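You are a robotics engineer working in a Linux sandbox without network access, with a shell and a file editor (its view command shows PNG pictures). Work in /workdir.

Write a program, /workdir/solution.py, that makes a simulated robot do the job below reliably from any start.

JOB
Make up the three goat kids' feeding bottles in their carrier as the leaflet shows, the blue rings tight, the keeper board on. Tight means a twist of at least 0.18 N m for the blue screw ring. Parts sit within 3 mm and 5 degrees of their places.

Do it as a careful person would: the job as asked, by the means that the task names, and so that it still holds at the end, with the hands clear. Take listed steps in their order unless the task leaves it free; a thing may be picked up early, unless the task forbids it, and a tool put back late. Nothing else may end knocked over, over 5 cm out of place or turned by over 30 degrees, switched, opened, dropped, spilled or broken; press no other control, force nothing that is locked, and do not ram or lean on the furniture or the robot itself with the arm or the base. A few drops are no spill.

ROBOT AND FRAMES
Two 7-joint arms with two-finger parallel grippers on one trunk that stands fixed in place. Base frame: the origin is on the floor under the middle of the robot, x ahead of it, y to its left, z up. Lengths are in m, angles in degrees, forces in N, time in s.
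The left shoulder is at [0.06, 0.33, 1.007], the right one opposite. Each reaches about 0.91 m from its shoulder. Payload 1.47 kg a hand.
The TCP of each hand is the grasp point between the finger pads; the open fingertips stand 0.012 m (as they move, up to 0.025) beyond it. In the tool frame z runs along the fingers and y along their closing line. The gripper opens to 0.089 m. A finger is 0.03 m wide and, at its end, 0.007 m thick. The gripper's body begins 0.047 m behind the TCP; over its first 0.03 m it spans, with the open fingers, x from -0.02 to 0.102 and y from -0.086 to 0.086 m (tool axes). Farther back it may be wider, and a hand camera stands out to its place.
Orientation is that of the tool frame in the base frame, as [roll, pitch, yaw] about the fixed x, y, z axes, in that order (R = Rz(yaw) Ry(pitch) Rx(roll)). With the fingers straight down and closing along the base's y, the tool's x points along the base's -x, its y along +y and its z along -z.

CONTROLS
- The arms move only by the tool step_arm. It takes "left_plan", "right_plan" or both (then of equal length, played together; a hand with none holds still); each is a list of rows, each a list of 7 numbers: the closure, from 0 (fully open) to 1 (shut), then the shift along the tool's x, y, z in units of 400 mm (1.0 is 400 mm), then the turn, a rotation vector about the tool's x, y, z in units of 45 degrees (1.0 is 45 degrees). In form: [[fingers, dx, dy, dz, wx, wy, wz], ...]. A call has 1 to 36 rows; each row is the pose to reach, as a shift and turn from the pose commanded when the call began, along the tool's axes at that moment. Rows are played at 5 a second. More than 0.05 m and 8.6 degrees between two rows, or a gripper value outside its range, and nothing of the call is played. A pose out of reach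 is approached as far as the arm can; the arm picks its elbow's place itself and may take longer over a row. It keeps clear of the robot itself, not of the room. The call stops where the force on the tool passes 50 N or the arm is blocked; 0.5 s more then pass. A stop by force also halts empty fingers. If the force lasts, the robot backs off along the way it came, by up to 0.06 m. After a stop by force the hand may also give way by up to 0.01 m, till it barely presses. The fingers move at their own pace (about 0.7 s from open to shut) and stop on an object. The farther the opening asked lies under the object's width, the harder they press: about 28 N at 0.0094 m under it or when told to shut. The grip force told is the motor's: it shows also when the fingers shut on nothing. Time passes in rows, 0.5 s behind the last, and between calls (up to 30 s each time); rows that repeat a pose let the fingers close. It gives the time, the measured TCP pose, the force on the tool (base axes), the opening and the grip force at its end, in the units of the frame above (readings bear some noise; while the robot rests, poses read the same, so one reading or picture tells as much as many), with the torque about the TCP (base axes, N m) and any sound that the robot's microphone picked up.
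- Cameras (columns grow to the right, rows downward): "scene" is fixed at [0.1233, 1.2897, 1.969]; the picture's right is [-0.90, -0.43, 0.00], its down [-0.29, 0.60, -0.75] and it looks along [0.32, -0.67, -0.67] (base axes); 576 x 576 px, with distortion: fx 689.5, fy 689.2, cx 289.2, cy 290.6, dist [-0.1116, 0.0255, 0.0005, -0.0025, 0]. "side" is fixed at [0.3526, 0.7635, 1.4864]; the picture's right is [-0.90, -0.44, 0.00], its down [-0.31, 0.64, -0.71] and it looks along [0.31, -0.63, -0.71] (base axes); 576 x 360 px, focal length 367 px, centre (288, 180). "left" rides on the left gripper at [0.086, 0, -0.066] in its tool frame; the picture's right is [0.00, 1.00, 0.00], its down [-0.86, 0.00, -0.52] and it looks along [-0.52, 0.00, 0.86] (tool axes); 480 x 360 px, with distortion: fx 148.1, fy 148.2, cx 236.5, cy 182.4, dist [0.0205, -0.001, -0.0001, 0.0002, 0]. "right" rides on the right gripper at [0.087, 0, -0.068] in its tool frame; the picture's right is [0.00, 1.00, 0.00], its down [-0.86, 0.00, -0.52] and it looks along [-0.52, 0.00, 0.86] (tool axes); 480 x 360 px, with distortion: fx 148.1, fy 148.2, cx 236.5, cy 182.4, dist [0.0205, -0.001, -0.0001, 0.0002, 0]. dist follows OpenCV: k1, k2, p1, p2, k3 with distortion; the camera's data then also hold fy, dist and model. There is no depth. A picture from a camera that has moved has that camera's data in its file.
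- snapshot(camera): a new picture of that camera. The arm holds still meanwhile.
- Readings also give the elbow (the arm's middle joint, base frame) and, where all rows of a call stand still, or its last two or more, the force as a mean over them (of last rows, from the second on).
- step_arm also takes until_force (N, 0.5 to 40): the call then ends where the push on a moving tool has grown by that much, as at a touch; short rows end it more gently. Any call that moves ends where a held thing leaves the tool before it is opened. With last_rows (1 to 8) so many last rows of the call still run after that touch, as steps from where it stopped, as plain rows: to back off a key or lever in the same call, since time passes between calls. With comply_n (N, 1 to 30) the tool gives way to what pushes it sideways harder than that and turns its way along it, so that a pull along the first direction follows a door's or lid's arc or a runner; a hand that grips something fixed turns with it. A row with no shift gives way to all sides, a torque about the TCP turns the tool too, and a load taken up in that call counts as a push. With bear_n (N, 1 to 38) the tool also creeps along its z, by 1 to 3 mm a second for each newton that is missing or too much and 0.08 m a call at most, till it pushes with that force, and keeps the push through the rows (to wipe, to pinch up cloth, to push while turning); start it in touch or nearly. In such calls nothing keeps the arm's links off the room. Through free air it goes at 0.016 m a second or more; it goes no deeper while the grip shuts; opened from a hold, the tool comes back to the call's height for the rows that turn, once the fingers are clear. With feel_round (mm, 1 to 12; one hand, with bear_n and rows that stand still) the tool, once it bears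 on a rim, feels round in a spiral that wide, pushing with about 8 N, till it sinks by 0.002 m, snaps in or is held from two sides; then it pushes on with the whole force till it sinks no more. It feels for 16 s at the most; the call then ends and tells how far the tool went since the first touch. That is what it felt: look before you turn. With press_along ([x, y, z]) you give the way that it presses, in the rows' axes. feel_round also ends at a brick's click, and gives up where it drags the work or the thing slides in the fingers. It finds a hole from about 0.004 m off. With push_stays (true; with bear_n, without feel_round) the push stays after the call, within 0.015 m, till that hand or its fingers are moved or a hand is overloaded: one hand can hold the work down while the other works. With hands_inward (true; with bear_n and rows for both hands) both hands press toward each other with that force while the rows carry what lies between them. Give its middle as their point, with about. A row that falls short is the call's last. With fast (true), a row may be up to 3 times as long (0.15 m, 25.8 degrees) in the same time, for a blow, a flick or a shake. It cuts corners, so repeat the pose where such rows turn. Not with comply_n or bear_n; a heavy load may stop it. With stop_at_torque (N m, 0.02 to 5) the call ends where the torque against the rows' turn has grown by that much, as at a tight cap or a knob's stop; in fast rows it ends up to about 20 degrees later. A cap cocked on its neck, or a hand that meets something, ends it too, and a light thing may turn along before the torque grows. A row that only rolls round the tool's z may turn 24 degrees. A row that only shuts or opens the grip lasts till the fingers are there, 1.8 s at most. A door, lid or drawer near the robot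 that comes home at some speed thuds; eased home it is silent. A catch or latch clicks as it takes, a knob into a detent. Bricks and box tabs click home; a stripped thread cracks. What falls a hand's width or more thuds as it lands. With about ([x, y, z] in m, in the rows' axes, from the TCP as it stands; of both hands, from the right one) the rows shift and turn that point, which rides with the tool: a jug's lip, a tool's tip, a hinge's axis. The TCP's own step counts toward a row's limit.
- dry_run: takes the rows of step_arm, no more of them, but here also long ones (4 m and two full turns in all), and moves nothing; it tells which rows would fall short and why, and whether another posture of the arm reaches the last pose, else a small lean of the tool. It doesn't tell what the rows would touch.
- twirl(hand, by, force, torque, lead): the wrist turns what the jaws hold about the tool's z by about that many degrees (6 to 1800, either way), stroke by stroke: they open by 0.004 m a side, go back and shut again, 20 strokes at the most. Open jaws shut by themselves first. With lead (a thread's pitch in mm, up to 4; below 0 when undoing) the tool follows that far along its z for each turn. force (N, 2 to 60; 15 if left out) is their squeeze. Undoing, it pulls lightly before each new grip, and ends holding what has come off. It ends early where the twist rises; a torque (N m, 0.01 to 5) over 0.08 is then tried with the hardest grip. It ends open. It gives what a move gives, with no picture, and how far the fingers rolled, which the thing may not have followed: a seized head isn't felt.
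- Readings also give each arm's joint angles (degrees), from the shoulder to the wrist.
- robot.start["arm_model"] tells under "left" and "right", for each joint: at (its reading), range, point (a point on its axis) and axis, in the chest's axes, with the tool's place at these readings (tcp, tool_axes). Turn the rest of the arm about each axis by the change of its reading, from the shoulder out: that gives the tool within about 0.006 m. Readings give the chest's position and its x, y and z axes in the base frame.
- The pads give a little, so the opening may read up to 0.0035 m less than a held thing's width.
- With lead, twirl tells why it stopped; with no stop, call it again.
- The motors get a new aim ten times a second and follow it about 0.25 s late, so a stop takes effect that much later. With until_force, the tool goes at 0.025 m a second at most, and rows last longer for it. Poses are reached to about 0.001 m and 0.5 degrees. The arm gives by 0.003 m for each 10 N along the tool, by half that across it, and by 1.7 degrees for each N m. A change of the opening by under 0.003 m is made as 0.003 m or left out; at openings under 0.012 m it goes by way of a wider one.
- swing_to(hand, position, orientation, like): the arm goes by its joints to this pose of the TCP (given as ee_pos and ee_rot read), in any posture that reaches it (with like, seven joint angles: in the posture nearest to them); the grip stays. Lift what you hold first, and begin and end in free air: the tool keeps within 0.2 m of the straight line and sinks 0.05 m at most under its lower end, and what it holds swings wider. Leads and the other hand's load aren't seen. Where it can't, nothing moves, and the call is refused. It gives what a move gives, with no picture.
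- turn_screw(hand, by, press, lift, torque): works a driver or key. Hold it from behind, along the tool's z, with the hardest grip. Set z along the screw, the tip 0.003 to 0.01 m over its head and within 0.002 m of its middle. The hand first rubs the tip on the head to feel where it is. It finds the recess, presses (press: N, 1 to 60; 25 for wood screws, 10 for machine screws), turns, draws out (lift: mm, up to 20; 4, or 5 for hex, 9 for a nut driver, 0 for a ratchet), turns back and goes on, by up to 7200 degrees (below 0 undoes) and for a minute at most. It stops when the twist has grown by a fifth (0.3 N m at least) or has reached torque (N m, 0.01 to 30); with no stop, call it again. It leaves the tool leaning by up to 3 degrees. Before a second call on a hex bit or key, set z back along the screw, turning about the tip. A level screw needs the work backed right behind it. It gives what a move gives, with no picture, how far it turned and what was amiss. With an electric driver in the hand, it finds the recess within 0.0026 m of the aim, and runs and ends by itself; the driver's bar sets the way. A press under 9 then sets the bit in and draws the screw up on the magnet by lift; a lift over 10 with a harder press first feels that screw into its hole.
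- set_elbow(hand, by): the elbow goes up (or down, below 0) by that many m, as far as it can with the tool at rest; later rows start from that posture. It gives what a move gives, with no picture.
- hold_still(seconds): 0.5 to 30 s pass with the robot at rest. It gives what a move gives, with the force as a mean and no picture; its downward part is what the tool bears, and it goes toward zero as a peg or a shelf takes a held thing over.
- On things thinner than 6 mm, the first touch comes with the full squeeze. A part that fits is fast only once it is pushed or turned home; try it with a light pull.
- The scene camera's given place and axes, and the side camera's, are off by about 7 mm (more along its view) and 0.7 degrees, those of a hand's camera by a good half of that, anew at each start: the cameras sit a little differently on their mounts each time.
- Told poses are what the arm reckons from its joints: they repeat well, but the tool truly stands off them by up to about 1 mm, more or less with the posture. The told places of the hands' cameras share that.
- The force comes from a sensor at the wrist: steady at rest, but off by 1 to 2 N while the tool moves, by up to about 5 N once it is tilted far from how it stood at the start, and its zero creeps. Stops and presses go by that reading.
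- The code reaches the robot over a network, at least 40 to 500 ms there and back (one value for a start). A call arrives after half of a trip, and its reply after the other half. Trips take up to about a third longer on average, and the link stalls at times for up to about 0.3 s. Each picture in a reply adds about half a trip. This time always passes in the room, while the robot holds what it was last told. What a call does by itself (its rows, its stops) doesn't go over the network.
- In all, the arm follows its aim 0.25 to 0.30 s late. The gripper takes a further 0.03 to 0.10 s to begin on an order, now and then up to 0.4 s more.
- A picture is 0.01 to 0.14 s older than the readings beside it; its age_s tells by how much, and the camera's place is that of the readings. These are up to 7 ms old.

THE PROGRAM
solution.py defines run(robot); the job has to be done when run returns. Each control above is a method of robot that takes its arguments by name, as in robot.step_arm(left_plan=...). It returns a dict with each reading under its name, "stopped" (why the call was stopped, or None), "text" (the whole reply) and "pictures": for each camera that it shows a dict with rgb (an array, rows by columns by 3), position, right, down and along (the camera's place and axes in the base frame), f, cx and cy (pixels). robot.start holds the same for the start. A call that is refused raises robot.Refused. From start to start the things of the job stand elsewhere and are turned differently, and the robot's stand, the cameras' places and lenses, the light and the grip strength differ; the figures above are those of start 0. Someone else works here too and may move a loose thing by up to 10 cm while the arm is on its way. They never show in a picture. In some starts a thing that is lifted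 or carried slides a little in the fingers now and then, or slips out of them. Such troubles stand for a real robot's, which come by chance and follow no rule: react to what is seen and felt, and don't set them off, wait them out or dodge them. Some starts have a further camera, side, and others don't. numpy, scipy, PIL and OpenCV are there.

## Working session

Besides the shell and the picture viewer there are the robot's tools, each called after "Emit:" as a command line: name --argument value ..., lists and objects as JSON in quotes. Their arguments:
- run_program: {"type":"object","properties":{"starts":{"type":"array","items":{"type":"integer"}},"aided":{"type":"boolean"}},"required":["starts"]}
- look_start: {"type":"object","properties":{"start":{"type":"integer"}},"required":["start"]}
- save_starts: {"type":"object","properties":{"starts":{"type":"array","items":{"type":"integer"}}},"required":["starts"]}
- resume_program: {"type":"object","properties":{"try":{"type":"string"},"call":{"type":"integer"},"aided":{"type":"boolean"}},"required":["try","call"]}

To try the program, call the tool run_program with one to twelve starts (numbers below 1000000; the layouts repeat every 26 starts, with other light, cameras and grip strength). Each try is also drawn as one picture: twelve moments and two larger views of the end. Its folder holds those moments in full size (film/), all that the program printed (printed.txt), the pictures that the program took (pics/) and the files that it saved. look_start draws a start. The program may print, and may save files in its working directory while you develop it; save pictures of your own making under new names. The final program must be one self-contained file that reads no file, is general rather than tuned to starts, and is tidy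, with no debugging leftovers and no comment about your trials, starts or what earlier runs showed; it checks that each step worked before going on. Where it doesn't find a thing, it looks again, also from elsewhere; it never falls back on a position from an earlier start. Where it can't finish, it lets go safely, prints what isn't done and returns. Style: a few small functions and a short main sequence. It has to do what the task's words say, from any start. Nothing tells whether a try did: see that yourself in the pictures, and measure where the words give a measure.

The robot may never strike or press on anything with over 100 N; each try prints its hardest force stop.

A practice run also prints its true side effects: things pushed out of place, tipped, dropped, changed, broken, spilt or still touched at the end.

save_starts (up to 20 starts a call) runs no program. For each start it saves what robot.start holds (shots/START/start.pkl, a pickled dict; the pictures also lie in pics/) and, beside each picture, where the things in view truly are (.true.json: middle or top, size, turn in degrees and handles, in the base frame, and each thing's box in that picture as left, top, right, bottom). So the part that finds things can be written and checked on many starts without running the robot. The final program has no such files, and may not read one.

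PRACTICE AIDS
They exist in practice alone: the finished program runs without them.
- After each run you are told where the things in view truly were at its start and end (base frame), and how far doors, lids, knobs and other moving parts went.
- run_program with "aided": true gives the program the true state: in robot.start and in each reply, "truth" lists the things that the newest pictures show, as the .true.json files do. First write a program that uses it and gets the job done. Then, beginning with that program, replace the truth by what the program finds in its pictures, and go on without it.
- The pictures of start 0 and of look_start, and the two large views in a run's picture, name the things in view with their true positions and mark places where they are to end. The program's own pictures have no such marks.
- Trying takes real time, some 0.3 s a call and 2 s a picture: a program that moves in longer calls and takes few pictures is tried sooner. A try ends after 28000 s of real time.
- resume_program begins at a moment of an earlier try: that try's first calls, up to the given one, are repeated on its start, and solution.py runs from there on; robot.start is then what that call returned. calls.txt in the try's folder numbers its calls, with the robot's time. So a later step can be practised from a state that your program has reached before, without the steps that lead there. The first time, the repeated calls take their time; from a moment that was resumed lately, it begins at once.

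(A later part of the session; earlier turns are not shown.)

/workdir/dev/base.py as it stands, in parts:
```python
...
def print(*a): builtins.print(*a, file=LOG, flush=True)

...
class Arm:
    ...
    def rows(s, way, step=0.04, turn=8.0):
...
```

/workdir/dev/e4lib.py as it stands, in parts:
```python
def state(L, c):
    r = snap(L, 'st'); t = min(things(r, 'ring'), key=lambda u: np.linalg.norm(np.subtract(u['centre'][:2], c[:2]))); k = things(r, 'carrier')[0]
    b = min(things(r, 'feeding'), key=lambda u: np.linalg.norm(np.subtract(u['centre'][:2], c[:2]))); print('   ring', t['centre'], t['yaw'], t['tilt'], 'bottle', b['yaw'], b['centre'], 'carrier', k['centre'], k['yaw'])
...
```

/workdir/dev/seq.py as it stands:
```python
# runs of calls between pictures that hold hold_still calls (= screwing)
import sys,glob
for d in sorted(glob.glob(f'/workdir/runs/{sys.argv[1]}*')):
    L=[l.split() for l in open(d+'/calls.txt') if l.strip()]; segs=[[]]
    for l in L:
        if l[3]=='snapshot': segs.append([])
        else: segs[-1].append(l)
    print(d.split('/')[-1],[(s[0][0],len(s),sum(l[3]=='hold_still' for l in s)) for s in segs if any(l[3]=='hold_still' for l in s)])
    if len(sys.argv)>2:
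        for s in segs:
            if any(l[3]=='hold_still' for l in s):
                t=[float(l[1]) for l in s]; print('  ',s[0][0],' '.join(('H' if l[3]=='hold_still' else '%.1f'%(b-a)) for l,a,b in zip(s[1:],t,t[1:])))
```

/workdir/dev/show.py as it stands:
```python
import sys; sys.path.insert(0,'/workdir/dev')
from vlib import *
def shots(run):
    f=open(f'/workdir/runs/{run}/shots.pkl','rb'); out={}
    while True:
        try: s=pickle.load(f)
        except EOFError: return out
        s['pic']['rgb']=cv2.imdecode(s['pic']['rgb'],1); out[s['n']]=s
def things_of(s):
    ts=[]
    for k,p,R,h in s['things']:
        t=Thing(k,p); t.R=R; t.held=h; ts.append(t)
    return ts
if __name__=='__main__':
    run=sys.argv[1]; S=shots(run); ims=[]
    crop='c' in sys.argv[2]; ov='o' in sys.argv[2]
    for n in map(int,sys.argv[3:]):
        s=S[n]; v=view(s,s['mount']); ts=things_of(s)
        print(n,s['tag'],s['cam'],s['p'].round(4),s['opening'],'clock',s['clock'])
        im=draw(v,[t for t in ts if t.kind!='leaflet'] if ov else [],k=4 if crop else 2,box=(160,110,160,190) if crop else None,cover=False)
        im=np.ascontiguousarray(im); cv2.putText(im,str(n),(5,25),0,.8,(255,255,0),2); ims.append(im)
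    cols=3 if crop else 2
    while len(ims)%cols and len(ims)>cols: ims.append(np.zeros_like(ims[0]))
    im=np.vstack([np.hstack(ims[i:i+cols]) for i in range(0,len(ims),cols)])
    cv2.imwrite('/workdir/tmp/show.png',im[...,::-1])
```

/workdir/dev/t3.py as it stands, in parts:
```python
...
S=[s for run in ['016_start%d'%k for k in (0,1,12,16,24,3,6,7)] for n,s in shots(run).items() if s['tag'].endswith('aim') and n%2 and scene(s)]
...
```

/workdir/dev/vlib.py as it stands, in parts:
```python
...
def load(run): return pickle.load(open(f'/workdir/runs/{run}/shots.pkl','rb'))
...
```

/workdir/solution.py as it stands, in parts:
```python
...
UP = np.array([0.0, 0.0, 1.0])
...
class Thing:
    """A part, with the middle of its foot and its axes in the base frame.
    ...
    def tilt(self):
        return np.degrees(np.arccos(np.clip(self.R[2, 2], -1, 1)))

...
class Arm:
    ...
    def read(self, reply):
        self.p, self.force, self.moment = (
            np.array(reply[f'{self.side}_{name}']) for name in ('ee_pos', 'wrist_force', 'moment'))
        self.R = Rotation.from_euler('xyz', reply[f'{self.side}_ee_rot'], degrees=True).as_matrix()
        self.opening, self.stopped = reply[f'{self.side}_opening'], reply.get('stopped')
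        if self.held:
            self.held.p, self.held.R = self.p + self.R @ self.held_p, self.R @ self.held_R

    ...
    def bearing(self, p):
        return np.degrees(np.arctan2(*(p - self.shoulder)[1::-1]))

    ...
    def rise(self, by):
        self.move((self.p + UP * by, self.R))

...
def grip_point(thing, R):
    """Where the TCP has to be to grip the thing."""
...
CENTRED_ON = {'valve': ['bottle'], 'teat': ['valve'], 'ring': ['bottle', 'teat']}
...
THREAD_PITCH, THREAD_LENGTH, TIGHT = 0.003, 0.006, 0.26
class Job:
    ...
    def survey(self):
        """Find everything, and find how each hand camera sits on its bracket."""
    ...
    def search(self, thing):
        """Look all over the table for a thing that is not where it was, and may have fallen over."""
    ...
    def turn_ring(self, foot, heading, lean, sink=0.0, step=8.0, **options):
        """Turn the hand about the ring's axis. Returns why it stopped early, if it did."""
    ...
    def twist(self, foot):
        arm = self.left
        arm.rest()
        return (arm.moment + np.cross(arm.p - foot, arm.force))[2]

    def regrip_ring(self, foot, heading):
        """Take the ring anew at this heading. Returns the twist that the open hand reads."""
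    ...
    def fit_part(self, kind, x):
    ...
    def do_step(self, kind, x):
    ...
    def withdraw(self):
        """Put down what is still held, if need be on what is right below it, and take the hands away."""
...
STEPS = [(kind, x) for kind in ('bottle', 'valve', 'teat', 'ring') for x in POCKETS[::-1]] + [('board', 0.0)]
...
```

```bash
cd /workdir && for r in 028_start64 026_start37 033_start115 016_start3; do echo == $r; grep -E "    twist|screwed" runs/$r/log.txt | awk '{ if ($2=="screwed") print "=> " $4; else if ($NF>0.048) printf "| (%s) ", $3; else printf "%s ", $3 }' | sed -E 's/0\././g'; done; grep -h "    twist" runs/028_start64/log.txt | sed -n 6,24p; for d in runs/0{16,19,26,28,33}_*; do grep -E "    twist|screwed" $d/log.txt | awk -v d=$d '{ if ($2=="screwed") {if (r>1) printf "%s:%d ", substr(d,6), r; r=0; c=0} else if ($NF>0.048) c=0; else if (!c && $3>.15) {c=1; r++} }'; done
```

```text
== 028_start64
| (.034) .061 .072 .061 .081 .080 .081 .100 | (.034) .019 .051 .039 .060 .040 .060 .060 | (.023) .041 .040 .073 .051 .060 .081 .070 | (.033) .030 .061 .060 .060 .060 .060 .079 | (.044) .040 .072 .093 .061 .061 .102 .112 | (.024) .029 .050 .110 .222 .283 .321 => .30
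| (.044) .019 .071 .082 .094 .083 .092 .061 | (.034) .050 .062 .062 .082 .071 .082 .092 | (.035) .040 .040 .063 .061 .053 .052 .081 | (.033) .040 .071 .070 .080 .091 .101 .111 | (.024) .031 .114 .085 .105 .117 .093 .113 | (.033) -.129 -.020 .003 .194 .244 .162 .343 => .31
| (.023) .030 .073 .084 .061 .072 .102 .094 | (.023) .061 .081 .105 .103 .105 .092 .125 | (.014) .053 .105 .093 .093 .093 .113 .107 | (.025) .042 .085 .093 .085 .097 .119 .109 | (.023) .033 .128 .366 => .34
== 026_start37
| (-.000) | (-.000) | (-.021) | (-.011) | (.000) | (.010) .012 .011 .021 .271 => .26
| (.000) | (-.000) | (-.011) | (.010) | (.020) | (-.000) .011 .020 .064 .108 .141 .151 .103 | (-.001) -.080 .010 -.010 .158 .228 .187 .241 | (.021) .011 .020 .019 .219 .228 .240 .240 | (.021) -.059 .020 .009 .259 .271 .237 .180 | (.031) -.060 .010 .010 .300 => .27
| (.010) | (.010) | (.021) | (.010) | (.010) | (.021) .011 .022 .309 => .29
== 033_start115
| (-.011) | (-.001) | (-.011) | (-.032) | (-.011) | (-.011) -.011 -.000 .112 .140 .149 .171 .210 | (-.031) -.094 -.031 -.010 .150 .191 .149 .160 | (-.021) -.135 -.031 -.012 .198 .208 .218 .229 | (-.021) -.135 -.023 -.011 .197 .228 .267 => .29
| (-.030) | (-.031) | (-.041) | (-.031) | (.000) | (-.041) -.102 -.031 -.042 .218 .280 => .32
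| (-.031) | (-.031) | (-.041) | (-.041) | (-.031) | (-.052) -.129 -.031 .000 .233 => .28
== 016_start3
| (-.010) | (-.020) | (-.020) | (-.021) | (-.009) | (-.010) -.237 -.040 -.012 .276 => 
| (-.010) | (-.010) | (.000) | (-.010) | (.000) | (-.020) -.021 -.032 .097 .138 .168 .159 | (-.010) -.060 .000 -.011 .171 .169 .220 | (.001) -.099 -.010 -.002 .239 .219 .219 | (-.010) -.101 .000 -.010 .230 .291 => 
| (.001) | (.011) | (-.010) | (.000) | (.000) | (-.010) -.040 -.020 -.011 .257 => 
 405.1     twist 0.080 h-77 f [-0.2  0.7  1.1] z 0.9009 open 0.0437
 406.9     twist 0.081 h-79 f [-0.5  0.2  1. ] z 0.9008 open 0.0437
 408.8     twist 0.100 h-81 f [ 0.  -0.3  1.5] z 0.9008 open 0.0437
 415.9     twist 0.034 h38 f [ 1.9  0.  -0.6] z 0.9003 open 0.0512
 422.4     twist 0.019 h-60 f [0.1 0.2 1.1] z 0.8997 open 0.0437
 424.2     twist 0.051 h-62 f [-0.3 -0.1  1. ] z 0.8997 open 0.0437
 426.1     twist 0.039 h-64 f [0.2 0.2 0.9] z 0.8997 open 0.0437
 428.0     twist 0.060 h-66 f [-0.4  0.9  1.2] z 0.8997 open 0.0437
 429.8     twist 0.040 h-68 f [-0.2  0.6  1.1] z 0.8997 open 0.0437
 431.7     twist 0.060 h-69 f [0.  0.2 1. ] z 0.9000 open 0.0437
 433.6     twist 0.060 h-72 f [-0.2  0.3  1.3] z 0.9000 open 0.0437
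 440.8     twist 0.023 h39 f [ 1.7  0.2 -0.7] z 0.8996 open 0.0512
 447.2     twist 0.041 h-62 f [-0.4  0.5  1.1] z 0.8988 open 0.0437
 449.1     twist 0.040 h-64 f [-0.1  0.2  1.2] z 0.8988 open 0.0437
 451.0     twist 0.073 h-66 f [-0.9 -0.5  1.1] z 0.8987 open 0.0437
 452.9     twist 0.051 h-68 f [-0.4  0.3  1.1] z 0.8987 open 0.0437
 454.8     twist 0.060 h-70 f [-0.2  0.4  1.2] z 0.8987 open 0.0437
 456.6     twist 0.081 h-72 f [-0.7  0.3  1.3] z 0.8986 open 0.0437
 458.5     twist 0.070 h-74 f [-0.3  0.3  1. ] z 0.8986 open 0.0437
016_start24:2 016_start3:4 016_start6:2 019_start13:2 026_start37:5 026_start40:2 026_start43:2 026_start47:2 026_start48:2 028_start58:2 028_start59:3 028_start60:3 033_start109:2 033_start110:2 033_start115:4 033_start117:2 
```

```bash
cd /workdir && cat > dev/probe_twist.py <<'E'


def run(robot):
    job = Job(robot); arm = job.left; foot = np.array([0.72, 0.061, 0.859]); h0 = arm.heading
    ring = lambda: [(u['yaw'], u['centre']) for u in robot.snapshot(camera='scene').get('truth', []) if ('ring' in u['name'] or 'carrier' in u['name']) and u['centre'][2] > .8]
    foot[:2] = (arm.p + arm.R[:, 2] * 0 - grip_point(Thing('ring', (0, 0, 0)), arm.R))[:2]
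    for k in range(4):
        slack = job.regrip_ring(foot, h0)
        force = robot.hold_still(seconds=.5)['left_grip_force']
        stop = job.turn_ring(foot, h0 - 100, 20, 0.0015, stop_at_torque=0.17); ts = []
        for _ in range(9):
            ts.append(round(job.twist(foot) - slack, 2)); job.turn_ring(foot, arm.heading - 2, 20)
        print('grip', force, 'slack %.2f' % slack, 'turned %.0f' % (h0 - arm.heading), bool(stop), [float(t) for t in ts], 'open', arm.opening, ring())
E
cat src/*.py dev/probe_twist.py > solution.py
```

```text
(no output)
```

Emit:
resume_program --try "036_start205" --call 264 --aided true

```text
start 205: the program ran to its end; ended at 598 s after 109 calls; force stops 0; side effects: pw teat ring is still touched; picture: runs/037_start205/film.png
truly, at the start (base frame, m): wooden bottle carrier middle [0.707, 0.144, 0.807], turned -80.0 degrees; square feeding bottle middle [0.559, 0.391, 0.799], turned -101.0 degrees; yellow flow valve middle [0.57, 0.004, 0.751], turned -77.0 degrees; red rubber teat middle [0.685, -0.071, 0.764], turned -97.0 degrees; square feeding bottle middle [0.57, 0.523, 0.799], turned -60.0 degrees; yellow flow valve middle [0.547, -0.113, 0.751], turned -123.0 degrees; red rubber teat middle [0.692, -0.138, 0.764], turned -89.0 degrees; square feeding bottle middle [0.694, 0.409, 0.799], turned -83.0 degrees; yellow flow valve middle [0.618, -0.112, 0.751], turned -67.0 degrees; red rubber teat middle [0.677, -0.251, 0.764], turned -96.0 degrees; dark keeper board middle [0.557, 0.188, 0.746], turned -93.0 degrees; blue screw ring middle [0.769, -0.088, 0.751], turned -4.0 degrees; blue screw ring middle [0.858, -0.164, 0.751], turned -14.0 degrees; blue screw ring middle [0.777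, -0.161, 0.751], turned 26.0 degrees
truly, at the end (base frame, m): wooden bottle carrier middle [0.706, 0.144, 0.807], turned -81.0 degrees; square feeding bottle middle [0.692, 0.227, 0.814], turned -80.0 degrees; yellow flow valve middle [0.692, 0.228, 0.876], turned -51.0 degrees; red rubber teat middle [0.721, 0.06, 0.899], turned -94.0 degrees; square feeding bottle middle [0.72, 0.061, 0.814], turned -83.0 degrees; yellow flow valve middle [0.721, 0.06, 0.877], turned -108.0 degrees; red rubber teat middle [0.706, 0.143, 0.899], turned -67.0 degrees; square feeding bottle middle [0.707, 0.144, 0.814], turned -81.0 degrees; yellow flow valve middle [0.706, 0.144, 0.876], turned -45.0 degrees; red rubber teat middle [0.692, 0.229, 0.899], turned -53.0 degrees; dark keeper board middle [0.557, 0.188, 0.746], turned -93.0 degrees; blue screw ring middle [0.721, 0.061, 0.87], turned -43.0 degrees; blue screw ring middle [0.858, -0.164, 0.751], turned -14.0 degrees; blue screw ring middle [0.777, -0.161, 0.751], turned 26.0 degrees; bottle leaflet middle [0.921, 0.289, 0.873], turned -100.0 degrees
grip 21.2 slack 0.04 turned 47 True [-0.07, -0.02, -0.01, 0.08, 0.11, 0.15, 0.19, 0.17, 0.25] open 0.0436 [(-80.0, [0.707, 0.144, 0.807]), (-17.0, [0.72, 0.061, 0.87])]
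grip 20.9 slack 0.01 turned 18 True [0.01, 0.02, 0.04, 0.21, 0.23, 0.13, 0.21, 0.25, 0.24] open 0.0432 [(-81.0, [0.706, 0.144, 0.807]), (-20.0, [0.72, 0.061, 0.87])]
grip 21.4 slack 0.03 turned 36 True [-0.01, -0.01, -0.01, 0.3, 0.35, 0.37, 0.28, 0.26, 0.1] open 0.0432 [(-81.0, [0.706, 0.144, 0.807]), (-43.0, [0.72, 0.061, 0.87])]
grip 20.4 slack 0.04 turned 19 True [-0.23, -0.01, -0.01, 0.28, 0.33, 0.34, 0.38, 0.27, 0.22] open 0.0436 [(-81.0, [0.706, 0.144, 0.807]), (-43.0, [0.721, 0.061, 0.87])]
```

```bash
cd /workdir && cat > dev/probe_twist.py <<'E'


def run(robot):
    job = Job(robot); arm = job.left; foot = np.array([0.72, 0.061, 0.859]); h0 = arm.heading
    def angle():
        tr = robot.snapshot(camera='left')['truth']
        near = lambda name: min((u for u in tr if name in u['name']), key=lambda u: np.linalg.norm((u['centre'] - foot)[:2]))['yaw']
        return int(near('ring') - near('feeding'))
    foot[:2] = (arm.p - grip_point(Thing('ring', (0, 0, 0)), arm.R))[:2]
    for k in range(5):
        slack = job.regrip_ring(foot, h0 - 7 * k); out = []
        for _ in range(12):
            job.turn_ring(foot, arm.heading - 3, 20)
            out.append('%d:%.2f' % (angle(), job.twist(foot) - slack))
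        print('hand -36 deg;', ' '.join(out))
E
cat src/*.py dev/probe_twist.py > solution.py
```

```text
(no output)
```

Emit:
resume_program --try "036_start205" --call 264 --aided true

```text
start 205: the program ran to its end; ended at 661 s after 209 calls; force stops 0; side effects: pw teat ring is still touched; picture: runs/038_start205/film.png
truly, at the start (base frame, m): wooden bottle carrier middle [0.707, 0.144, 0.807], turned -80.0 degrees; square feeding bottle middle [0.559, 0.391, 0.799], turned -101.0 degrees; yellow flow valve middle [0.57, 0.004, 0.751], turned -77.0 degrees; red rubber teat middle [0.685, -0.071, 0.764], turned -97.0 degrees; square feeding bottle middle [0.57, 0.523, 0.799], turned -60.0 degrees; yellow flow valve middle [0.547, -0.113, 0.751], turned -123.0 degrees; red rubber teat middle [0.692, -0.138, 0.764], turned -89.0 degrees; square feeding bottle middle [0.694, 0.409, 0.799], turned -83.0 degrees; yellow flow valve middle [0.618, -0.112, 0.751], turned -67.0 degrees; red rubber teat middle [0.677, -0.251, 0.764], turned -96.0 degrees; dark keeper board middle [0.557, 0.188, 0.746], turned -93.0 degrees; blue screw ring middle [0.769, -0.088, 0.751], turned -4.0 degrees; blue screw ring middle [0.858, -0.164, 0.751], turned -14.0 degrees; blue screw ring middle [0.777, -0.161, 0.751], turned 26.0 degrees
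truly, at the end (base frame, m): wooden bottle carrier middle [0.705, 0.144, 0.807], turned -82.0 degrees; square feeding bottle middle [0.692, 0.228, 0.814], turned -81.0 degrees; yellow flow valve middle [0.692, 0.228, 0.876], turned -52.0 degrees; red rubber teat middle [0.717, 0.061, 0.899], turned -96.0 degrees; square feeding bottle middle [0.717, 0.061, 0.814], turned -84.0 degrees; red rubber teat middle [0.705, 0.143, 0.899], turned -68.0 degrees; square feeding bottle middle [0.705, 0.144, 0.814], turned -82.0 degrees; yellow flow valve middle [0.705, 0.144, 0.876], turned -46.0 degrees; red rubber teat middle [0.692, 0.229, 0.899], turned -53.0 degrees; dark keeper board middle [0.557, 0.188, 0.746], turned -93.0 degrees; blue screw ring middle [0.717, 0.062, 0.87], turned -27.0 degrees; blue screw ring middle [0.858, -0.164, 0.751], turned -14.0 degrees; blue screw ring middle [0.777, -0.161, 0.751], turned 26.0 degrees; bottle leaflet middle [0.921, 0.289, 0.873], turned -100.0 degrees
hand -36 deg; 96:0.04 93:0.02 90:0.03 87:0.02 84:0.02 81:0.02 78:0.02 75:0.03 72:0.05 69:0.14 69:0.13 68:0.11
hand -36 deg; 68:0.11 65:0.03 62:0.04 60:0.28 59:0.24 59:0.38 59:0.25 59:0.17 59:0.31 59:0.33 58:0.32 58:0.25
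hand -36 deg; 58:0.17 58:0.25 58:0.31 59:0.33 58:0.26 58:0.17 59:0.32 59:0.33 58:0.35 58:0.29 58:0.18 58:0.25
hand -36 deg; 58:0.30 58:0.31 58:0.22 58:0.19 58:0.37 58:0.32 58:0.31 58:0.24 58:0.16 58:0.22 57:0.31 57:0.34
hand -36 deg; 57:0.26 57:0.17 57:0.33 57:0.36 57:0.32 57:0.25 57:0.16 57:0.22 57:0.33 57:0.37 57:0.28 57:0.16
```

```bash
cd /workdir && cat src/*.py > solution.py; cat > dev/t28.py <<'E'
import sys,re; sys.path.insert(0,'/workdir/dev')
from show import *
out=[]
for d in sorted(sum([glob.glob(f'/workdir/runs/{a}*') for a in sys.argv[1:]],[])):
    run=d.split('/')[-1]
    try: S=shots(run)
    except Exception: continue
    L=open(d+'/log.txt').read().split('\n'); aim=None; tw=[]
    for l in L:
        m=re.search(r' aim #(\d+) held ring',l)
        if m: aim=int(m[1]); tw=[]
        m=re.search(r'twist (-?[\d.]+) h(-?\d+) .* open ([\d.]+)',l)
        if m: tw.append((float(m[1]),int(m[2]),float(m[3])>.048))
        m=re.search(r'DONE #(\d+) ring',l)
        if m and aim:
            s=S[aim]; held=[t for t in s['things'] if t[3]][0]; rings=[u for u in s['truth'] if 'ring' in u['name']]
            r0=min(rings,key=lambda u:np.linalg.norm(u['centre']-held[1])); spot=held[1]+.045*s['R'][:,0]
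            b0=min((u for u in s['truth'] if 'feeding' in u['name']),key=lambda u:np.linalg.norm((u['centre']-spot)[:2]))
            end=None
            for n in range(aim+1,max(S)+1):
                near=lambda k:[u for u in S[n]['truth'] if k in u['name'] and np.linalg.norm((np.array(u['centre'])-b0['centre'])[:2])<.01]
                if near('ring') and near('feeding'): end=near('ring')[0],near('feeding')[0]; break
            if not end: continue
            rounds=sum(1 for a,b in zip(tw,tw[1:]) if a[2] and not b[2])
            turn=(r0['yaw']-b0['yaw'])-(end[0]['yaw']-end[1]['yaw'])
            out.append((run,aim,round((turn+180)%360-180),round(end[0]['yaw']-end[1]['yaw']),rounds,sum(t[2] for t in tw),end[0]['centre'][2],round(tw[-1][0],2)))
t=np.array([o[2] for o in out]); print(len(t),np.percentile(t,[0,5,25,50,75,95,100]))
import collections
print(sorted(collections.Counter(t.tolist()).items()))
print('multi-round:',[(o[0][4:],o[2],o[4]) for o in out if o[4]>1])
print('final rel yaw',sorted(o[3] for o in out))
pickle.dump(out,open('/workdir/tmp/turns.pkl','wb'))
E
python3 dev/t28.py 016 019 026 028 033
```

```text
140 [-39.  -13.  -11.   -9.   -7.   11.5  34. ]
[(-39, 1), (-22, 1), (-21, 1), (-14, 1), (-13, 6), (-12, 8), (-11, 21), (-10, 26), (-9, 22), (-8, 17), (-7, 5), (-6, 1), (-5, 1), (-4, 3), (-3, 3), (-2, 3), (0, 2), (1, 1), (2, 1), (3, 2), (4, 2), (5, 2), (8, 1), (10, 1), (11, 1), (21, 1), (26, 1), (27, 1), (28, 1), (29, 2), (34, 1)]
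multi-round: [('start24', 11, 2), ('start3', 29, 4), ('start6', 21, 2), ('start37', 29, 5), ('start40', 28, 2), ('start43', -12, 2), ('start47', -11, 2), ('start48', -4, 2), ('start58', -8, 2), ('start59', -4, 3), ('start60', 10, 3), ('start64', -11, 6), ('start64', -9, 6), ('start64', -8, 5), ('start109', -8, 2), ('start110', -8, 2), ('start115', 27, 4), ('start117', 26, 2)]
final rel yaw [-110, 0, 3, 8, 13, 17, 19, 19, 29, 30, 33, 34, 38, 39, 41, 44, 44, 46, 46, 46, 52, 52, 54, 54, 55, 56, 57, 57, 58, 60, 60, 61, 61, 61, 61, 62, 62, 62, 66, 67, 67, 67, 68, 68, 68, 68, 69, 69, 70, 71, 71, 71, 71, 76, 76, 77, 77, 80, 81, 82, 82, 84, 84, 84, 85, 86, 86, 87, 87, 89, 90, 94, 94, 94, 95, 95, 97, 98, 99, 100, 101, 104, 104, 105, 105, 106, 107, 107, 107, 108, 108, 109, 109, 109, 110, 111, 112, 115, 115, 118, 118, 119, 119, 119, 119, 121, 122, 122, 123, 123, 124, 125, 127, 128, 130, 130, 130, 131, 131, 131, 132, 132, 132, 134, 135, 136, 136, 138, 142, 143, 148, 148, 166, 167, 170, 170, 174, 175, 188, 194]
```

```bash
cd /workdir && sed -n 266,281p runs/036_start200/calls.txt | tr '\n' ';'; cat > dev/probe_undo.py <<'E'


def run(robot):
    job = Job(robot); arm = job.left; h0 = arm.heading
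    foot = np.array([*(arm.p - grip_point(Thing('ring', (0, 0, 0)), arm.R))[:2], 0.861])
    def angle():
        tr = robot.snapshot(camera='left')['truth']
        near = lambda name: min((u for u in tr if name in u['name']), key=lambda u: np.linalg.norm((u['centre'] - foot)[:2]))['yaw']
        return '%d/%d' % (near('ring') - near('feeding'), near('feeding'))
    print('at', angle(), 'twist %.2f' % job.twist(foot))
    for way, n in ((2, 14), (-3, 12), (-3, 12)):
        slack = job.regrip_ring(foot, h0 if way > 0 else h0 + 25); out = []
        for _ in range(n):
            job.turn_ring(foot, arm.heading + way, 20)
            out.append('%s:%.2f' % (angle(), job.twist(foot) - slack))
        print(way, ' '.join(out), arm.force)
E
cat src/*.py dev/probe_undo.py > solution.py
```

```text
266 451.5 s step_arm;267 453.3 s step_arm;268 454.4 s hold_still;269 455.3 s step_arm;270 456.4 s hold_still;271 457.3 s step_arm;272 458.4 s hold_still;273 459.3 s step_arm;274 460.4 s hold_still;275 461.5 s step_arm;276 462.8 s step_arm;277 466.4 s step_arm;278 467.6 s swing_to;279 472.3 s step_arm;280 472.5 s snapshot;281 473.8 s step_arm;
```

Emit:
resume_program --try "036_start200" --call 274 --aided true

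```text
start 200: the program ran to its end; ended at 566 s after 134 calls; force stops 0; side effects: pw teat ring is still touched; picture: runs/039_start200/film.png
truly, at the start (base frame, m): wooden bottle carrier middle [0.718, 0.147, 0.807], turned -103.0 degrees; square feeding bottle middle [0.562, 0.378, 0.799], turned -98.0 degrees; yellow flow valve middle [0.568, -0.041, 0.751], turned -77.0 degrees; red rubber teat middle [0.648, -0.066, 0.764], turned -111.0 degrees; square feeding bottle middle [0.641, 0.533, 0.799], turned -71.0 degrees; yellow flow valve middle [0.58, -0.131, 0.751], turned -93.0 degrees; red rubber teat middle [0.678, -0.133, 0.764], turned -97.0 degrees; square feeding bottle middle [0.713, 0.391, 0.799], turned -75.0 degrees; yellow flow valve middle [0.641, -0.262, 0.751], turned -86.0 degrees; red rubber teat middle [0.725, -0.25, 0.764], turned -89.0 degrees; dark keeper board middle [0.571, 0.168, 0.746], turned -80.0 degrees; blue screw ring middle [0.761, -0.082, 0.751], turned -5.0 degrees; blue screw ring middle [0.84, -0.138, 0.751], turned 8.0 degrees; blue screw ring middle [0.855, -0.214, 0.751], turned -2.0 degrees
truly, at the end (base frame, m): wooden bottle carrier middle [0.717, 0.148, 0.807], turned -103.0 degrees; square feeding bottle middle [0.698, 0.066, 0.814], turned -106.0 degrees; yellow flow valve middle [0.718, 0.147, 0.876], turned -58.0 degrees; red rubber teat middle [0.698, 0.066, 0.899], turned -111.0 degrees; square feeding bottle middle [0.718, 0.147, 0.814], turned -104.0 degrees; yellow flow valve middle [0.698, 0.066, 0.876], turned -77.0 degrees; red rubber teat middle [0.718, 0.148, 0.899], turned -77.0 degrees; square feeding bottle middle [0.737, 0.23, 0.814], turned -103.0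 degrees; yellow flow valve middle [0.737, 0.23, 0.876], turned -50.0 degrees; red rubber teat middle [0.737, 0.23, 0.899], turned -61.0 degrees; dark keeper board middle [0.571, 0.168, 0.746], turned -80.0 degrees; blue screw ring middle [0.698, 0.066, 0.87], turned -6.0 degrees; blue screw ring middle [0.84, -0.138, 0.751], turned 8.0 degrees; blue screw ring middle [0.855, -0.214, 0.751], turned -2.0 degrees; bottle leaflet middle [0.978, 0.191, 0.873], turned -104.0 degrees
at 107/-106 twist 0.25
2 106/-103:-0.00 106/-101:-0.01 106/-100:-0.15 107/-100:-0.20 108/-100:-0.18 110/-100:-0.11 112/-100:-0.05 114/-100:-0.03 116/-100:-0.03 118/-100:-0.03 120/-100:-0.04 122/-100:-0.00 124/-100:-0.03 126/-100:-0.01 [-0.3 -0.4  0. ]
-3 127/-104:-0.00 124/-105:-0.00 122/-105:0.02 119/-105:0.01 115/-105:0.04 113/-105:0.07 111/-106:0.14 108/-106:0.23 107/-106:0.23 105/-106:0.31 105/-106:0.26 104/-106:0.18 [ 0.3 -0.9 -0.2]
-3 104/-106:0.38 104/-106:0.30 103/-106:0.23 103/-106:0.24 103/-106:0.29 102/-106:0.35 102/-106:0.35 102/-106:0.29 102/-106:0.23 101/-106:0.31 101/-106:0.36 100/-106:0.39 [ 0.1 -0.4  0. ]
```

```bash
cd /workdir; cat > dev/probe_bare.py <<'E'


CENTRED_ON['ring'] = ['bottle']
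_screw = Job.screw
def screw(job, seat):
    arm, robot = job.left, job.left.robot; foot = seat + UP * .002
    def angle():
        tr = robot.snapshot(camera='left')['truth']
        near = lambda name: min((u for u in tr if name in u['name']), key=lambda u: np.linalg.norm((u['centre'] - foot)[:2]))
        return int(near('ring')['yaw'] - near('feeding')['yaw']), near('ring')['centre'][2]
    a0, z0 = angle(); turn = lambda: (a0 - angle()[0] + 180) % 360 + 540
    _screw(job, seat); h0 = arm.heading
    print('first z', z0, 'end z', angle()[1], 'turned', turn())
    for way, n, h in ((2, 10, h0), (-3, 12, h0 + 20), (-3, 8, h0 + 20)):
        slack = job.regrip_ring(foot, h); out = []
        for _ in range(n):
            job.turn_ring(foot, arm.heading + way, 20)
            out.append('%s:%.2f' % (turn(), job.twist(foot) - slack))
        print(way, ' '.join(out))
Job.screw = screw
def run(robot):
    job = Job(robot); job.survey()
    for step in (('bottle', .084), ('ring', .084)): job.fit_part(*step)
    job.withdraw()
E
cat src/*.py dev/probe_bare.py > solution.py
```

```text
(no output)
```

Emit:
run_program --starts '[200,205]' --aided true

```text
start 200: the program ran to its end; ended at 283 s after 218 calls; force stops 0; side effects: none; picture: runs/040_start200/film.png
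truly, at the start (base frame, m): wooden bottle carrier middle [0.718, 0.147, 0.807], turned -103.0 degrees; square feeding bottle middle [0.562, 0.378, 0.799], turned -98.0 degrees; yellow flow valve middle [0.568, -0.041, 0.751], turned -77.0 degrees; red rubber teat middle [0.648, -0.066, 0.764], turned -111.0 degrees; square feeding bottle middle [0.641, 0.533, 0.799], turned -71.0 degrees; yellow flow valve middle [0.58, -0.131, 0.751], turned -93.0 degrees; red rubber teat middle [0.678, -0.133, 0.764], turned -97.0 degrees; square feeding bottle middle [0.713, 0.391, 0.799], turned -75.0 degrees; yellow flow valve middle [0.641, -0.262, 0.751], turned -86.0 degrees; red rubber teat middle [0.725, -0.25, 0.764], turned -89.0 degrees; dark keeper board middle [0.571, 0.168, 0.746], turned -80.0 degrees; blue screw ring middle [0.761, -0.082, 0.751], turned -5.0 degrees; blue screw ring middle [0.84, -0.138, 0.751], turned 8.0 degrees; blue screw ring middle [0.855, -0.214, 0.751], turned -2.0 degrees
truly, at the end (base frame, m): wooden bottle carrier middle [0.742, 0.14, 0.807], turned -121.0 degrees; square feeding bottle middle [0.699, 0.068, 0.814], turned -123.0 degrees; yellow flow valve middle [0.568, -0.041, 0.751], turned -77.0 degrees; red rubber teat middle [0.648, -0.066, 0.764], turned -111.0 degrees; square feeding bottle middle [0.641, 0.533, 0.799], turned -71.0 degrees; yellow flow valve middle [0.58, -0.131, 0.751], turned -93.0 degrees; red rubber teat middle [0.678, -0.133, 0.764], turned -97.0 degrees; square feeding bottle middle [0.713, 0.391, 0.799], turned -75.0 degrees; yellow flow valve middle [0.641, -0.262, 0.751], turned -86.0 degrees; red rubber teat middle [0.725, -0.25, 0.764], turned -89.0 degrees; dark keeper board middle [0.571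, 0.168, 0.746], turned -80.0 degrees; blue screw ring middle [0.699, 0.068, 0.87], turned -57.0 degrees; blue screw ring middle [0.84, -0.138, 0.751], turned 8.0 degrees; blue screw ring middle [0.855, -0.214, 0.751], turned -2.0 degrees
first z 0.876 end z 0.87 turned 720
2 720:0.02 720:0.03 719:-0.21 718:-0.20 716:-0.22 713:-0.20 712:-0.18 710:-0.15 707:-0.12 706:-0.09
-3 706:-0.01 706:0.14 708:0.18 711:0.19 714:0.21 717:0.22 720:0.33 720:0.45 720:0.30 720:0.33 720:0.34 720:0.31
-3 720:0.36 720:0.33 720:0.30 721:0.31 720:0.29 721:0.31 720:0.19 720:0.29

start 205: the program ran to its end; ended at 316 s after 230 calls; force stops 0; side effects: none; picture: runs/040_start205/film.png
truly, at the start (base frame, m): wooden bottle carrier middle [0.707, 0.144, 0.807], turned -80.0 degrees; square feeding bottle middle [0.559, 0.391, 0.799], turned -101.0 degrees; yellow flow valve middle [0.57, 0.004, 0.751], turned -77.0 degrees; red rubber teat middle [0.685, -0.071, 0.764], turned -97.0 degrees; square feeding bottle middle [0.57, 0.523, 0.799], turned -60.0 degrees; yellow flow valve middle [0.547, -0.113, 0.751], turned -123.0 degrees; red rubber teat middle [0.692, -0.138, 0.764], turned -89.0 degrees; square feeding bottle middle [0.694, 0.409, 0.799], turned -83.0 degrees; yellow flow valve middle [0.618, -0.112, 0.751], turned -67.0 degrees; red rubber teat middle [0.677, -0.251, 0.764], turned -96.0 degrees; dark keeper board middle [0.557, 0.188, 0.746], turned -93.0 degrees; blue screw ring middle [0.769, -0.088, 0.751], turned -4.0 degrees; blue screw ring middle [0.858, -0.164, 0.751], turned -14.0 degrees; blue screw ring middle [0.777, -0.161, 0.751], turned 26.0 degrees
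truly, at the end (base frame, m): wooden bottle carrier middle [0.704, 0.144, 0.807], turned -82.0 degrees; square feeding bottle middle [0.559, 0.391, 0.799], turned -101.0 degrees; yellow flow valve middle [0.57, 0.004, 0.751], turned -77.0 degrees; red rubber teat middle [0.685, -0.071, 0.764], turned -97.0 degrees; square feeding bottle middle [0.716, 0.061, 0.814], turned -85.0 degrees; yellow flow valve middle [0.547, -0.113, 0.751], turned -123.0 degrees; red rubber teat middle [0.692, -0.138, 0.764], turned -89.0 degrees; square feeding bottle middle [0.694, 0.409, 0.799], turned -83.0 degrees; yellow flow valve middle [0.618, -0.112, 0.751], turned -67.0 degrees; red rubber teat middle [0.677, -0.251, 0.764], turned -96.0 degrees; dark keeper board middle [0.557, 0.188, 0.746], turned -93.0 degrees; blue screw ring middle [0.716, 0.061, 0.87], turned -9.0 degrees; blue screw ring middle [0.858, -0.164, 0.751], turned -14.0 degrees; blue screw ring middle [0.777, -0.161, 0.751], turned 26.0 degrees
first z 0.876 end z 0.87 turned 720
2 720:0.00 720:0.00 719:-0.21 718:-0.21 716:-0.15 714:-0.19 712:-0.22 710:-0.19 708:-0.17 706:-0.16
-3 706:0.02 707:0.18 709:0.18 712:0.22 715:0.21 717:0.24 720:0.25 720:0.36 720:0.35 720:0.22 720:0.18 720:0.14
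-3 720:0.20 720:0.14 720:0.28 720:0.34 720:0.24 720:0.18 720:0.21 720:0.34
```

```bash
cd /workdir; cat > dev/probe_curve.py <<'E'


def screw(job, seat):
    arm, robot = job.left, job.left.robot; state = {}
    def read():
        tr = robot.snapshot(camera='left')['truth']
        near = lambda name: min((u for u in tr if name in u['name']), key=lambda u: np.linalg.norm((u['centre'] - seat)[:2]))
        a = int(near('ring')['yaw'] - near('feeding')['yaw'])
        state['turn'] = state.get('turn', 0) + (state.get('a', a) - a + 90) % 360 - 90; state['a'] = a
        z = round(near('ring')['centre'][2] * 1000) % 10; new = z != state.get('z'); state['z'] = z
        return '%d%s' % (state['turn'], '(z%d)' % z if new else '')
    out = [read(), 'short %.1f' % (1000 * (arm.p[2] + (arm.R @ arm.held_p)[2] - seat[2]))]
    top = arm.bearing(seat) + 55
    for _ in range(3):
        job.turn_ring(seat, arm.heading - 10, arm.lean, 0.00033); out.append(read() + ' f%.1f' % arm.force[2])
    foot = lambda: seat + UP * max(0.002, THREAD_LENGTH - THREAD_PITCH * state['turn'] / 360)
    while state['turn'] < 630:
        job.regrip_ring(foot(), top); out.append('|' + read())
        job.turn_ring(foot(), top - min(110, 642 - state['turn']), 20, 0.001); out.append(read())
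    print(' '.join(out))
    for step, n in ((5, 11), (3, 12), (3, 12), (6, 6)):
        slack = job.regrip_ring(foot(), top - 20); out = []
        for _ in range(n):
            job.turn_ring(foot(), arm.heading - step, 20)
            out.append('%s:%.2f' % (read(), job.twist(foot()) - slack))
        print('  ', ' '.join(out).replace(':0.', ':.'), arm.force)
Job.screw = screw
def run(robot):
    job = Job(robot); job.survey()
    for step in STEPS[:3] + [('valve', .084), ('teat', .084), ('ring', .084)]: job.do_step(*step)
    CENTRED_ON['ring'] = ['bottle']
    job.do_step('ring', 0.0)
    job.withdraw()
E
cat src/*.py dev/probe_curve.py > solution.py
```

```text
(no output)
```

Emit:
run_program --starts '[210]' --aided true

```text
start 210: the program ran to its end; ended at 1060 s after 803 calls; force stops 0; side effects: none; picture: runs/041_start210/film.png
truly, at the start (base frame, m): wooden bottle carrier middle [0.717, 0.18, 0.807], turned -90.0 degrees; square feeding bottle middle [0.625, 0.412, 0.799], turned -93.0 degrees; yellow flow valve middle [0.573, -0.028, 0.751], turned -105.0 degrees; red rubber teat middle [0.647, -0.029, 0.764], turned -117.0 degrees; square feeding bottle middle [0.606, 0.53, 0.799], turned -59.0 degrees; yellow flow valve middle [0.558, -0.113, 0.751], turned -87.0 degrees; red rubber teat middle [0.735, -0.141, 0.764], turned -120.0 degrees; square feeding bottle middle [0.74, 0.467, 0.799], turned -81.0 degrees; yellow flow valve middle [0.668, -0.096, 0.751], turned -92.0 degrees; red rubber teat middle [0.649, -0.231, 0.764], turned -76.0 degrees; dark keeper board middle [0.6, 0.196, 0.746], turned -94.0 degrees; blue screw ring middle [0.771, -0.039, 0.751], turned 25.0 degrees; blue screw ring middle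 [0.808, -0.112, 0.751], turned -25.0 degrees; blue screw ring middle [0.745, -0.251, 0.751], turned -7.0 degrees
truly, at the end (base frame, m): wooden bottle carrier middle [0.72, 0.181, 0.807], turned -113.0 degrees; square feeding bottle middle [0.72, 0.181, 0.814], turned -116.0 degrees; yellow flow valve middle [0.573, -0.028, 0.751], turned -105.0 degrees; red rubber teat middle [0.687, 0.103, 0.899], turned -140.0 degrees; square feeding bottle middle [0.688, 0.103, 0.814], turned -113.0 degrees; yellow flow valve middle [0.558, -0.113, 0.751], turned -87.0 degrees; red rubber teat middle [0.735, -0.141, 0.764], turned -120.0 degrees; square feeding bottle middle [0.753, 0.258, 0.814], turned -113.0 degrees; yellow flow valve middle [0.687, 0.103, 0.876], turned -105.0 degrees; red rubber teat middle [0.649, -0.231, 0.764], turned -76.0 degrees; dark keeper board middle [0.6, 0.196, 0.746], turned -94.0 degrees; blue screw ring middle [0.688, 0.103, 0.87], turned -32.0 degrees; blue screw ring middle [0.72, 0.181, 0.87], turned -18.0 degrees; blue screw ring middle [0.745, -0.251, 0.751], turned -7.0 degrees
0(z6) short 6.0 7 f-0.2 17 f2.5 27 f2.0 |27 134(z5) |134 244(z4) |244 353(z3) |353 463(z2) |462 574(z1) |574 639
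   644(z0):.05 649:.01 654:.03 659:.04 664:.00 669:.01 674:.01 679:.02 684:.02 689(z1):.03 694(z0):.03 [-0.5  0.8 -0.3]
   697:.04 700:.04 703:.07 705:.15 708:.26 709:.29 710:.25 710:.30 711:.30 711:.46 711:.39 712:.34 [-0.4  1.1 -0.4]
   712:.49 713:.37 714:.30 714:.39 714:.42 715:.46 715:.10 718:.39 718:.44 719:.40 719:.39 718:.44 [-2.2 -1.4  0. ]
   718:.30 720:.39 720:.39 720:.32 721:.49 721:.39 [-1.2 -1.5 -0.1]
0(z6) short 5.6 7 f0.0 18 f0.8 28 f2.2 |27 137(z5) |137 247(z4) |247 356(z3) |357 466(z2) |466 575 |576(z1) 641
   645:.02 651(z0):.01 655:.02 661:.00 665:.02 671:.01 675:.02 680:.01 686:.03 690:.04 695:.04 [-0.4  0.2 -0.4]
   697:.07 700:.10 703:.14 706:.14 709:.16 712:.22 715:.22 718:.24 719:.53 719:.29 719:.35 719:.42 [ 0.1 -0.6 -0.2]
   719:.34 719:.37 719:.47 719:.49 719:.50 719:.41 719:.34 719:.49 720:.48 719:.48 720:.49 720:.46 [ 0.1 -0.4 -0.5]
   720:.32 719:.32 719:.47 720:.43 720:.41 719:.57 [ 0.1  0.2 -0.3]
```

```bash
cd /workdir; cat src/*.py > solution.py
cat > dev/t29.py <<'E'
import pickle,re,numpy as np
out=pickle.load(open('/workdir/tmp/turns.pkl','rb')); rows=[]
for run,aim,turn,rel,rounds,n,z,tw in out:
    L=open(f'/workdir/runs/{run}/log.txt').read().split('\n'); i=[k for k,l in enumerate(L) if f' aim #{aim} ' in l][0]
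    j=next(k for k in range(i,len(L)) if '    twist' in L[k]); lo=[l for l in L[i:j] if 'lower ring' in l]
    m=re.search(r'short (-?[\d.]+) lat \[(.*?)\] f \[(.*?)\]',lo[-1]); miss=re.search(r'MISS \[(.*?)\]',L[i]); tilt=re.search(r'tilt(\d+)/(\d+)',L[i])
    rows.append((turn,rounds,run[4:],float(m[1]),m[3].split(),miss and miss[1],tilt[0],len(lo),tw))
rows.sort()
u=[r for r in rows if -14<=r[0]<=-7]; s=np.array([r[3] for r in u]); print('usual',len(u),'short',s.mean().round(2),s.std().round(2),'corr',np.corrcoef(s,[r[0] for r in u])[0,1].round(2))
for r in rows:
    if not -14<=r[0]<=-7: print(*r)
E
python3 dev/t29.py
```

```text
Traceback (most recent call last):
  File "/workdir/dev/t29.py", line 6, in <module>
    m=re.search(r'short (-?[\d.]+) lat \[(.*?)\] f \[(.*?)\]',lo[-1]); miss=re.search(r'MISS \[(.*?)\]',L[i]); tilt=re.search(r'tilt(\d+)/(\d+)',L[i])
                                                              ~~^^^^
IndexError: list index out of range
```

```bash
cd /workdir && sed -i "s/^    m=re.search(r'short/    if not lo: continue\n    m=re.search(r'short/" dev/t29.py && python3 dev/t29.py
```

```text
Traceback (most recent call last):
  File "/workdir/dev/t29.py", line 8, in <module>
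    rows.append((turn,rounds,run[4:],float(m[1]),m[3].split(),miss and miss[1],tilt[0],len(lo),tw))
                                                                               ~~~~^^^
TypeError: 'NoneType' object is not subscriptable
```

```bash
cd /workdir && sed -i "s/,tilt\[0\],/,tilt and tilt[0],/" dev/t29.py && python3 dev/t29.py
```

```text
usual 91 short 6.04 0.5 corr 0.1
-39 1 start53 5.1 ['0.1', '0.2', '0.6'] 0.1 0.2 tilt0/0 1 0.26
-6 1 start113 6.3 ['-0.4', '-0.3', '0.7'] -0.2 0.7 tilt0/0 1 0.33
-5 1 start48 6.0 ['0.6', '-0.5', '0.3'] -1.8 0.9 tilt0/0 1 0.31
-4 2 start48 5.2 ['0.9', '0.', '0.7'] -1.8 0.5 tilt0/0 1 0.35
-4 3 start59 6.5 ['0.3', '0.3', '0.2'] -0.7 -0.7 tilt0/0 1 0.38
-3 1 start109 6.3 ['0.', '-0.2', '0.7'] -0.6 1.3 tilt0/0 1 0.48
-3 1 start113 5.9 ['-0.3', '-0.1', '0.8'] -0.2 0.7 tilt0/0 1 0.33
-3 1 start2 7.6 ['0.5', '-0.5', '0.5'] 0.5 0.1 None 1 0.39
-2 1 start117 7.4 ['0.5', '-0.7', '0.4'] -0.1 1.0 tilt0/0 1 0.37
-2 1 start51 5.8 ['1.', '-0.3', '0.9'] -0.1 0.2 tilt0/0 1 0.29
-2 1 start56 6.2 ['1.5', '0.3', '-0.4'] -0.5 0.4 tilt0/0 1 0.42
0 1 start46 5.8 ['-0.5', '0.7', '0.7'] -0.2 -0.4 tilt0/0 1 0.32
1 1 start19 5.7 ['0.8', '0.2', '0.9'] 0.1 -0.6 None 1 0.43
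3 1 start10 6.0 ['0.2', '-0.5', '0.3'] 1.1 -0.8 None 1 0.37
3 1 start19 5.7 ['0.7', '0.8', '0.5'] 0.3 -0.5 None 1 0.28
4 1 start108 5.7 ['0.5', '0.2', '0.4'] -0.7 -0.4 tilt0/0 1 0.34
4 1 start37 6.1 ['0.4', '-0.6', '0.5'] 0.1 0.6 tilt0/0 1 0.31
5 1 start57 6.7 ['0.5', '0.4', '0.7'] -0.1 0.5 tilt0/0 1 0.37
8 1 start116 6.1 ['0.2', '0.2', '1.2'] -0.1 1.0 tilt0/0 1 0.42
10 3 start60 6.0 ['0.6', '0.2', '0.3'] -0.6 0.1 tilt0/0 1 0.41
26 2 start117 6.5 ['0.5', '-0.4', '0.5'] -0.1 0.6 tilt0/0 1 0.27
27 4 start115 6.1 ['-0.7', '-0.4', '0.6'] -0.4 0.5 tilt0/0 1 0.27
28 2 start40 6.7 ['0.4', '0.1', '0.6'] 0.2 0.7 tilt0/0 1 0.27
29 5 start37 6.6 ['0.', '-0.4', '0.9'] -0.8 -0.3 tilt0/0 1 0.3
34 1 start54 6.3 ['0.3', '-0.1', '0.5'] -0.1 1.1 tilt0/0 1 0.33
```

```bash
cd /workdir && python3 dev/seq.py 036_start200 v | cut -c1-90; cat > dev/probe_seton.py <<'E'


def run(robot):
    job = Job(robot); arm = job.left; arm.closure = 1.0; state = {}
    tr = robot.snapshot(camera='left')['truth']
    seat = np.array([*min((u for u in tr if 'feeding' in u['name']), key=lambda u: np.linalg.norm((u['centre'] - arm.p)[:2]))['centre'][:2], .859])
    def read():
        tr = robot.snapshot(camera='left')['truth']
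        near = lambda name: min((u for u in tr if name in u['name']), key=lambda u: np.linalg.norm((u['centre'] - seat)[:2]))
        a = int(near('ring')['yaw'] - near('feeding')['yaw']); state['near'] = near
        state['turn'] = state.get('turn', 0) + (state.get('a', a) - a + 150) % 360 - 150; state['a'] = a
        z = round(near('ring')['centre'][2] * 1000) % 10, round(near('feeding')['centre'][2] * 1000) % 10; new = z != state.get('z'); state['z'] = z
        return '%d%s' % (state['turn'], '(r%d b%d)' % z if new else '')
    foot = lambda: seat + UP * max(0.002, THREAD_LENGTH - THREAD_PITCH * state['turn'] / 360)
    def spin(top, to=630):
        while state['turn'] < to:
            job.regrip_ring(foot(), top); job.turn_ring(foot(), top - min(110, to + 12 - state['turn']), 20, 0.001); read()
    def curve(top, plan):
        for step, n in plan:
            slack = job.regrip_ring(foot(), top - 20); out = []
            for _ in range(n):
                job.turn_ring(foot(), arm.heading - step, 20, step / 120000)
                out.append('%s:%.2f' % (read(), job.twist(foot()) - slack))
            print('  ', ' '.join(out).replace(':0.', ':.'))
    print(read(), state['a'], [(k, state['near'](k)['centre'], state['near'](k)['tilt']) for k in ('feeding', 'teat', 'ring')]); top = arm.bearing(seat) + 55
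    VARIANT
E
cat > tmp/v.txt <<'E'
job.turn_ring(seat, arm.heading - 30, arm.lean, 0.001); out = [read()]; arm.rise(.003); out.append(read())
    for _ in range(12):
        job.turn_ring(seat, arm.heading + 4, arm.lean); out.append(read())
    print(' '.join(out))
E
cat > dev/mkv <<'E'
#!/bin/bash
cd /workdir; python3 - <<'P'
import glob
open('solution.py','w').write(''.join(open(f).read() for f in sorted(glob.glob('src/*.py')))+open('dev/probe_seton.py').read().replace('VARIANT',open('tmp/v.txt').read()))
P
python3 -m py_compile solution.py
E
chmod +x dev/mkv; dev/mkv
```

```text
036_start200 [('221', 59, 10), ('311', 64, 11), ('402', 63, 10)]
   221 2.9 1.0 3.7 1.5 1.1 2.0 1.1 1.1 1.1 H 1.8 4.1 1.1 2.0 1.1 1.1 1.0 H 1.6 4.1 1.0 2.1
   311 2.9 1.1 1.1 1.1 3.6 1.5 1.0 1.8 1.1 1.1 H 1.6 4.1 1.1 2.0 1.1 1.1 H 1.7 4.0 1.1 2.1
   402 3.0 1.8 1.1 1.1 3.6 1.5 1.0 2.3 1.1 1.1 1.0 H 1.6 4.1 1.0 2.3 1.0 1.1 1.1 H 1.6 4.1
```

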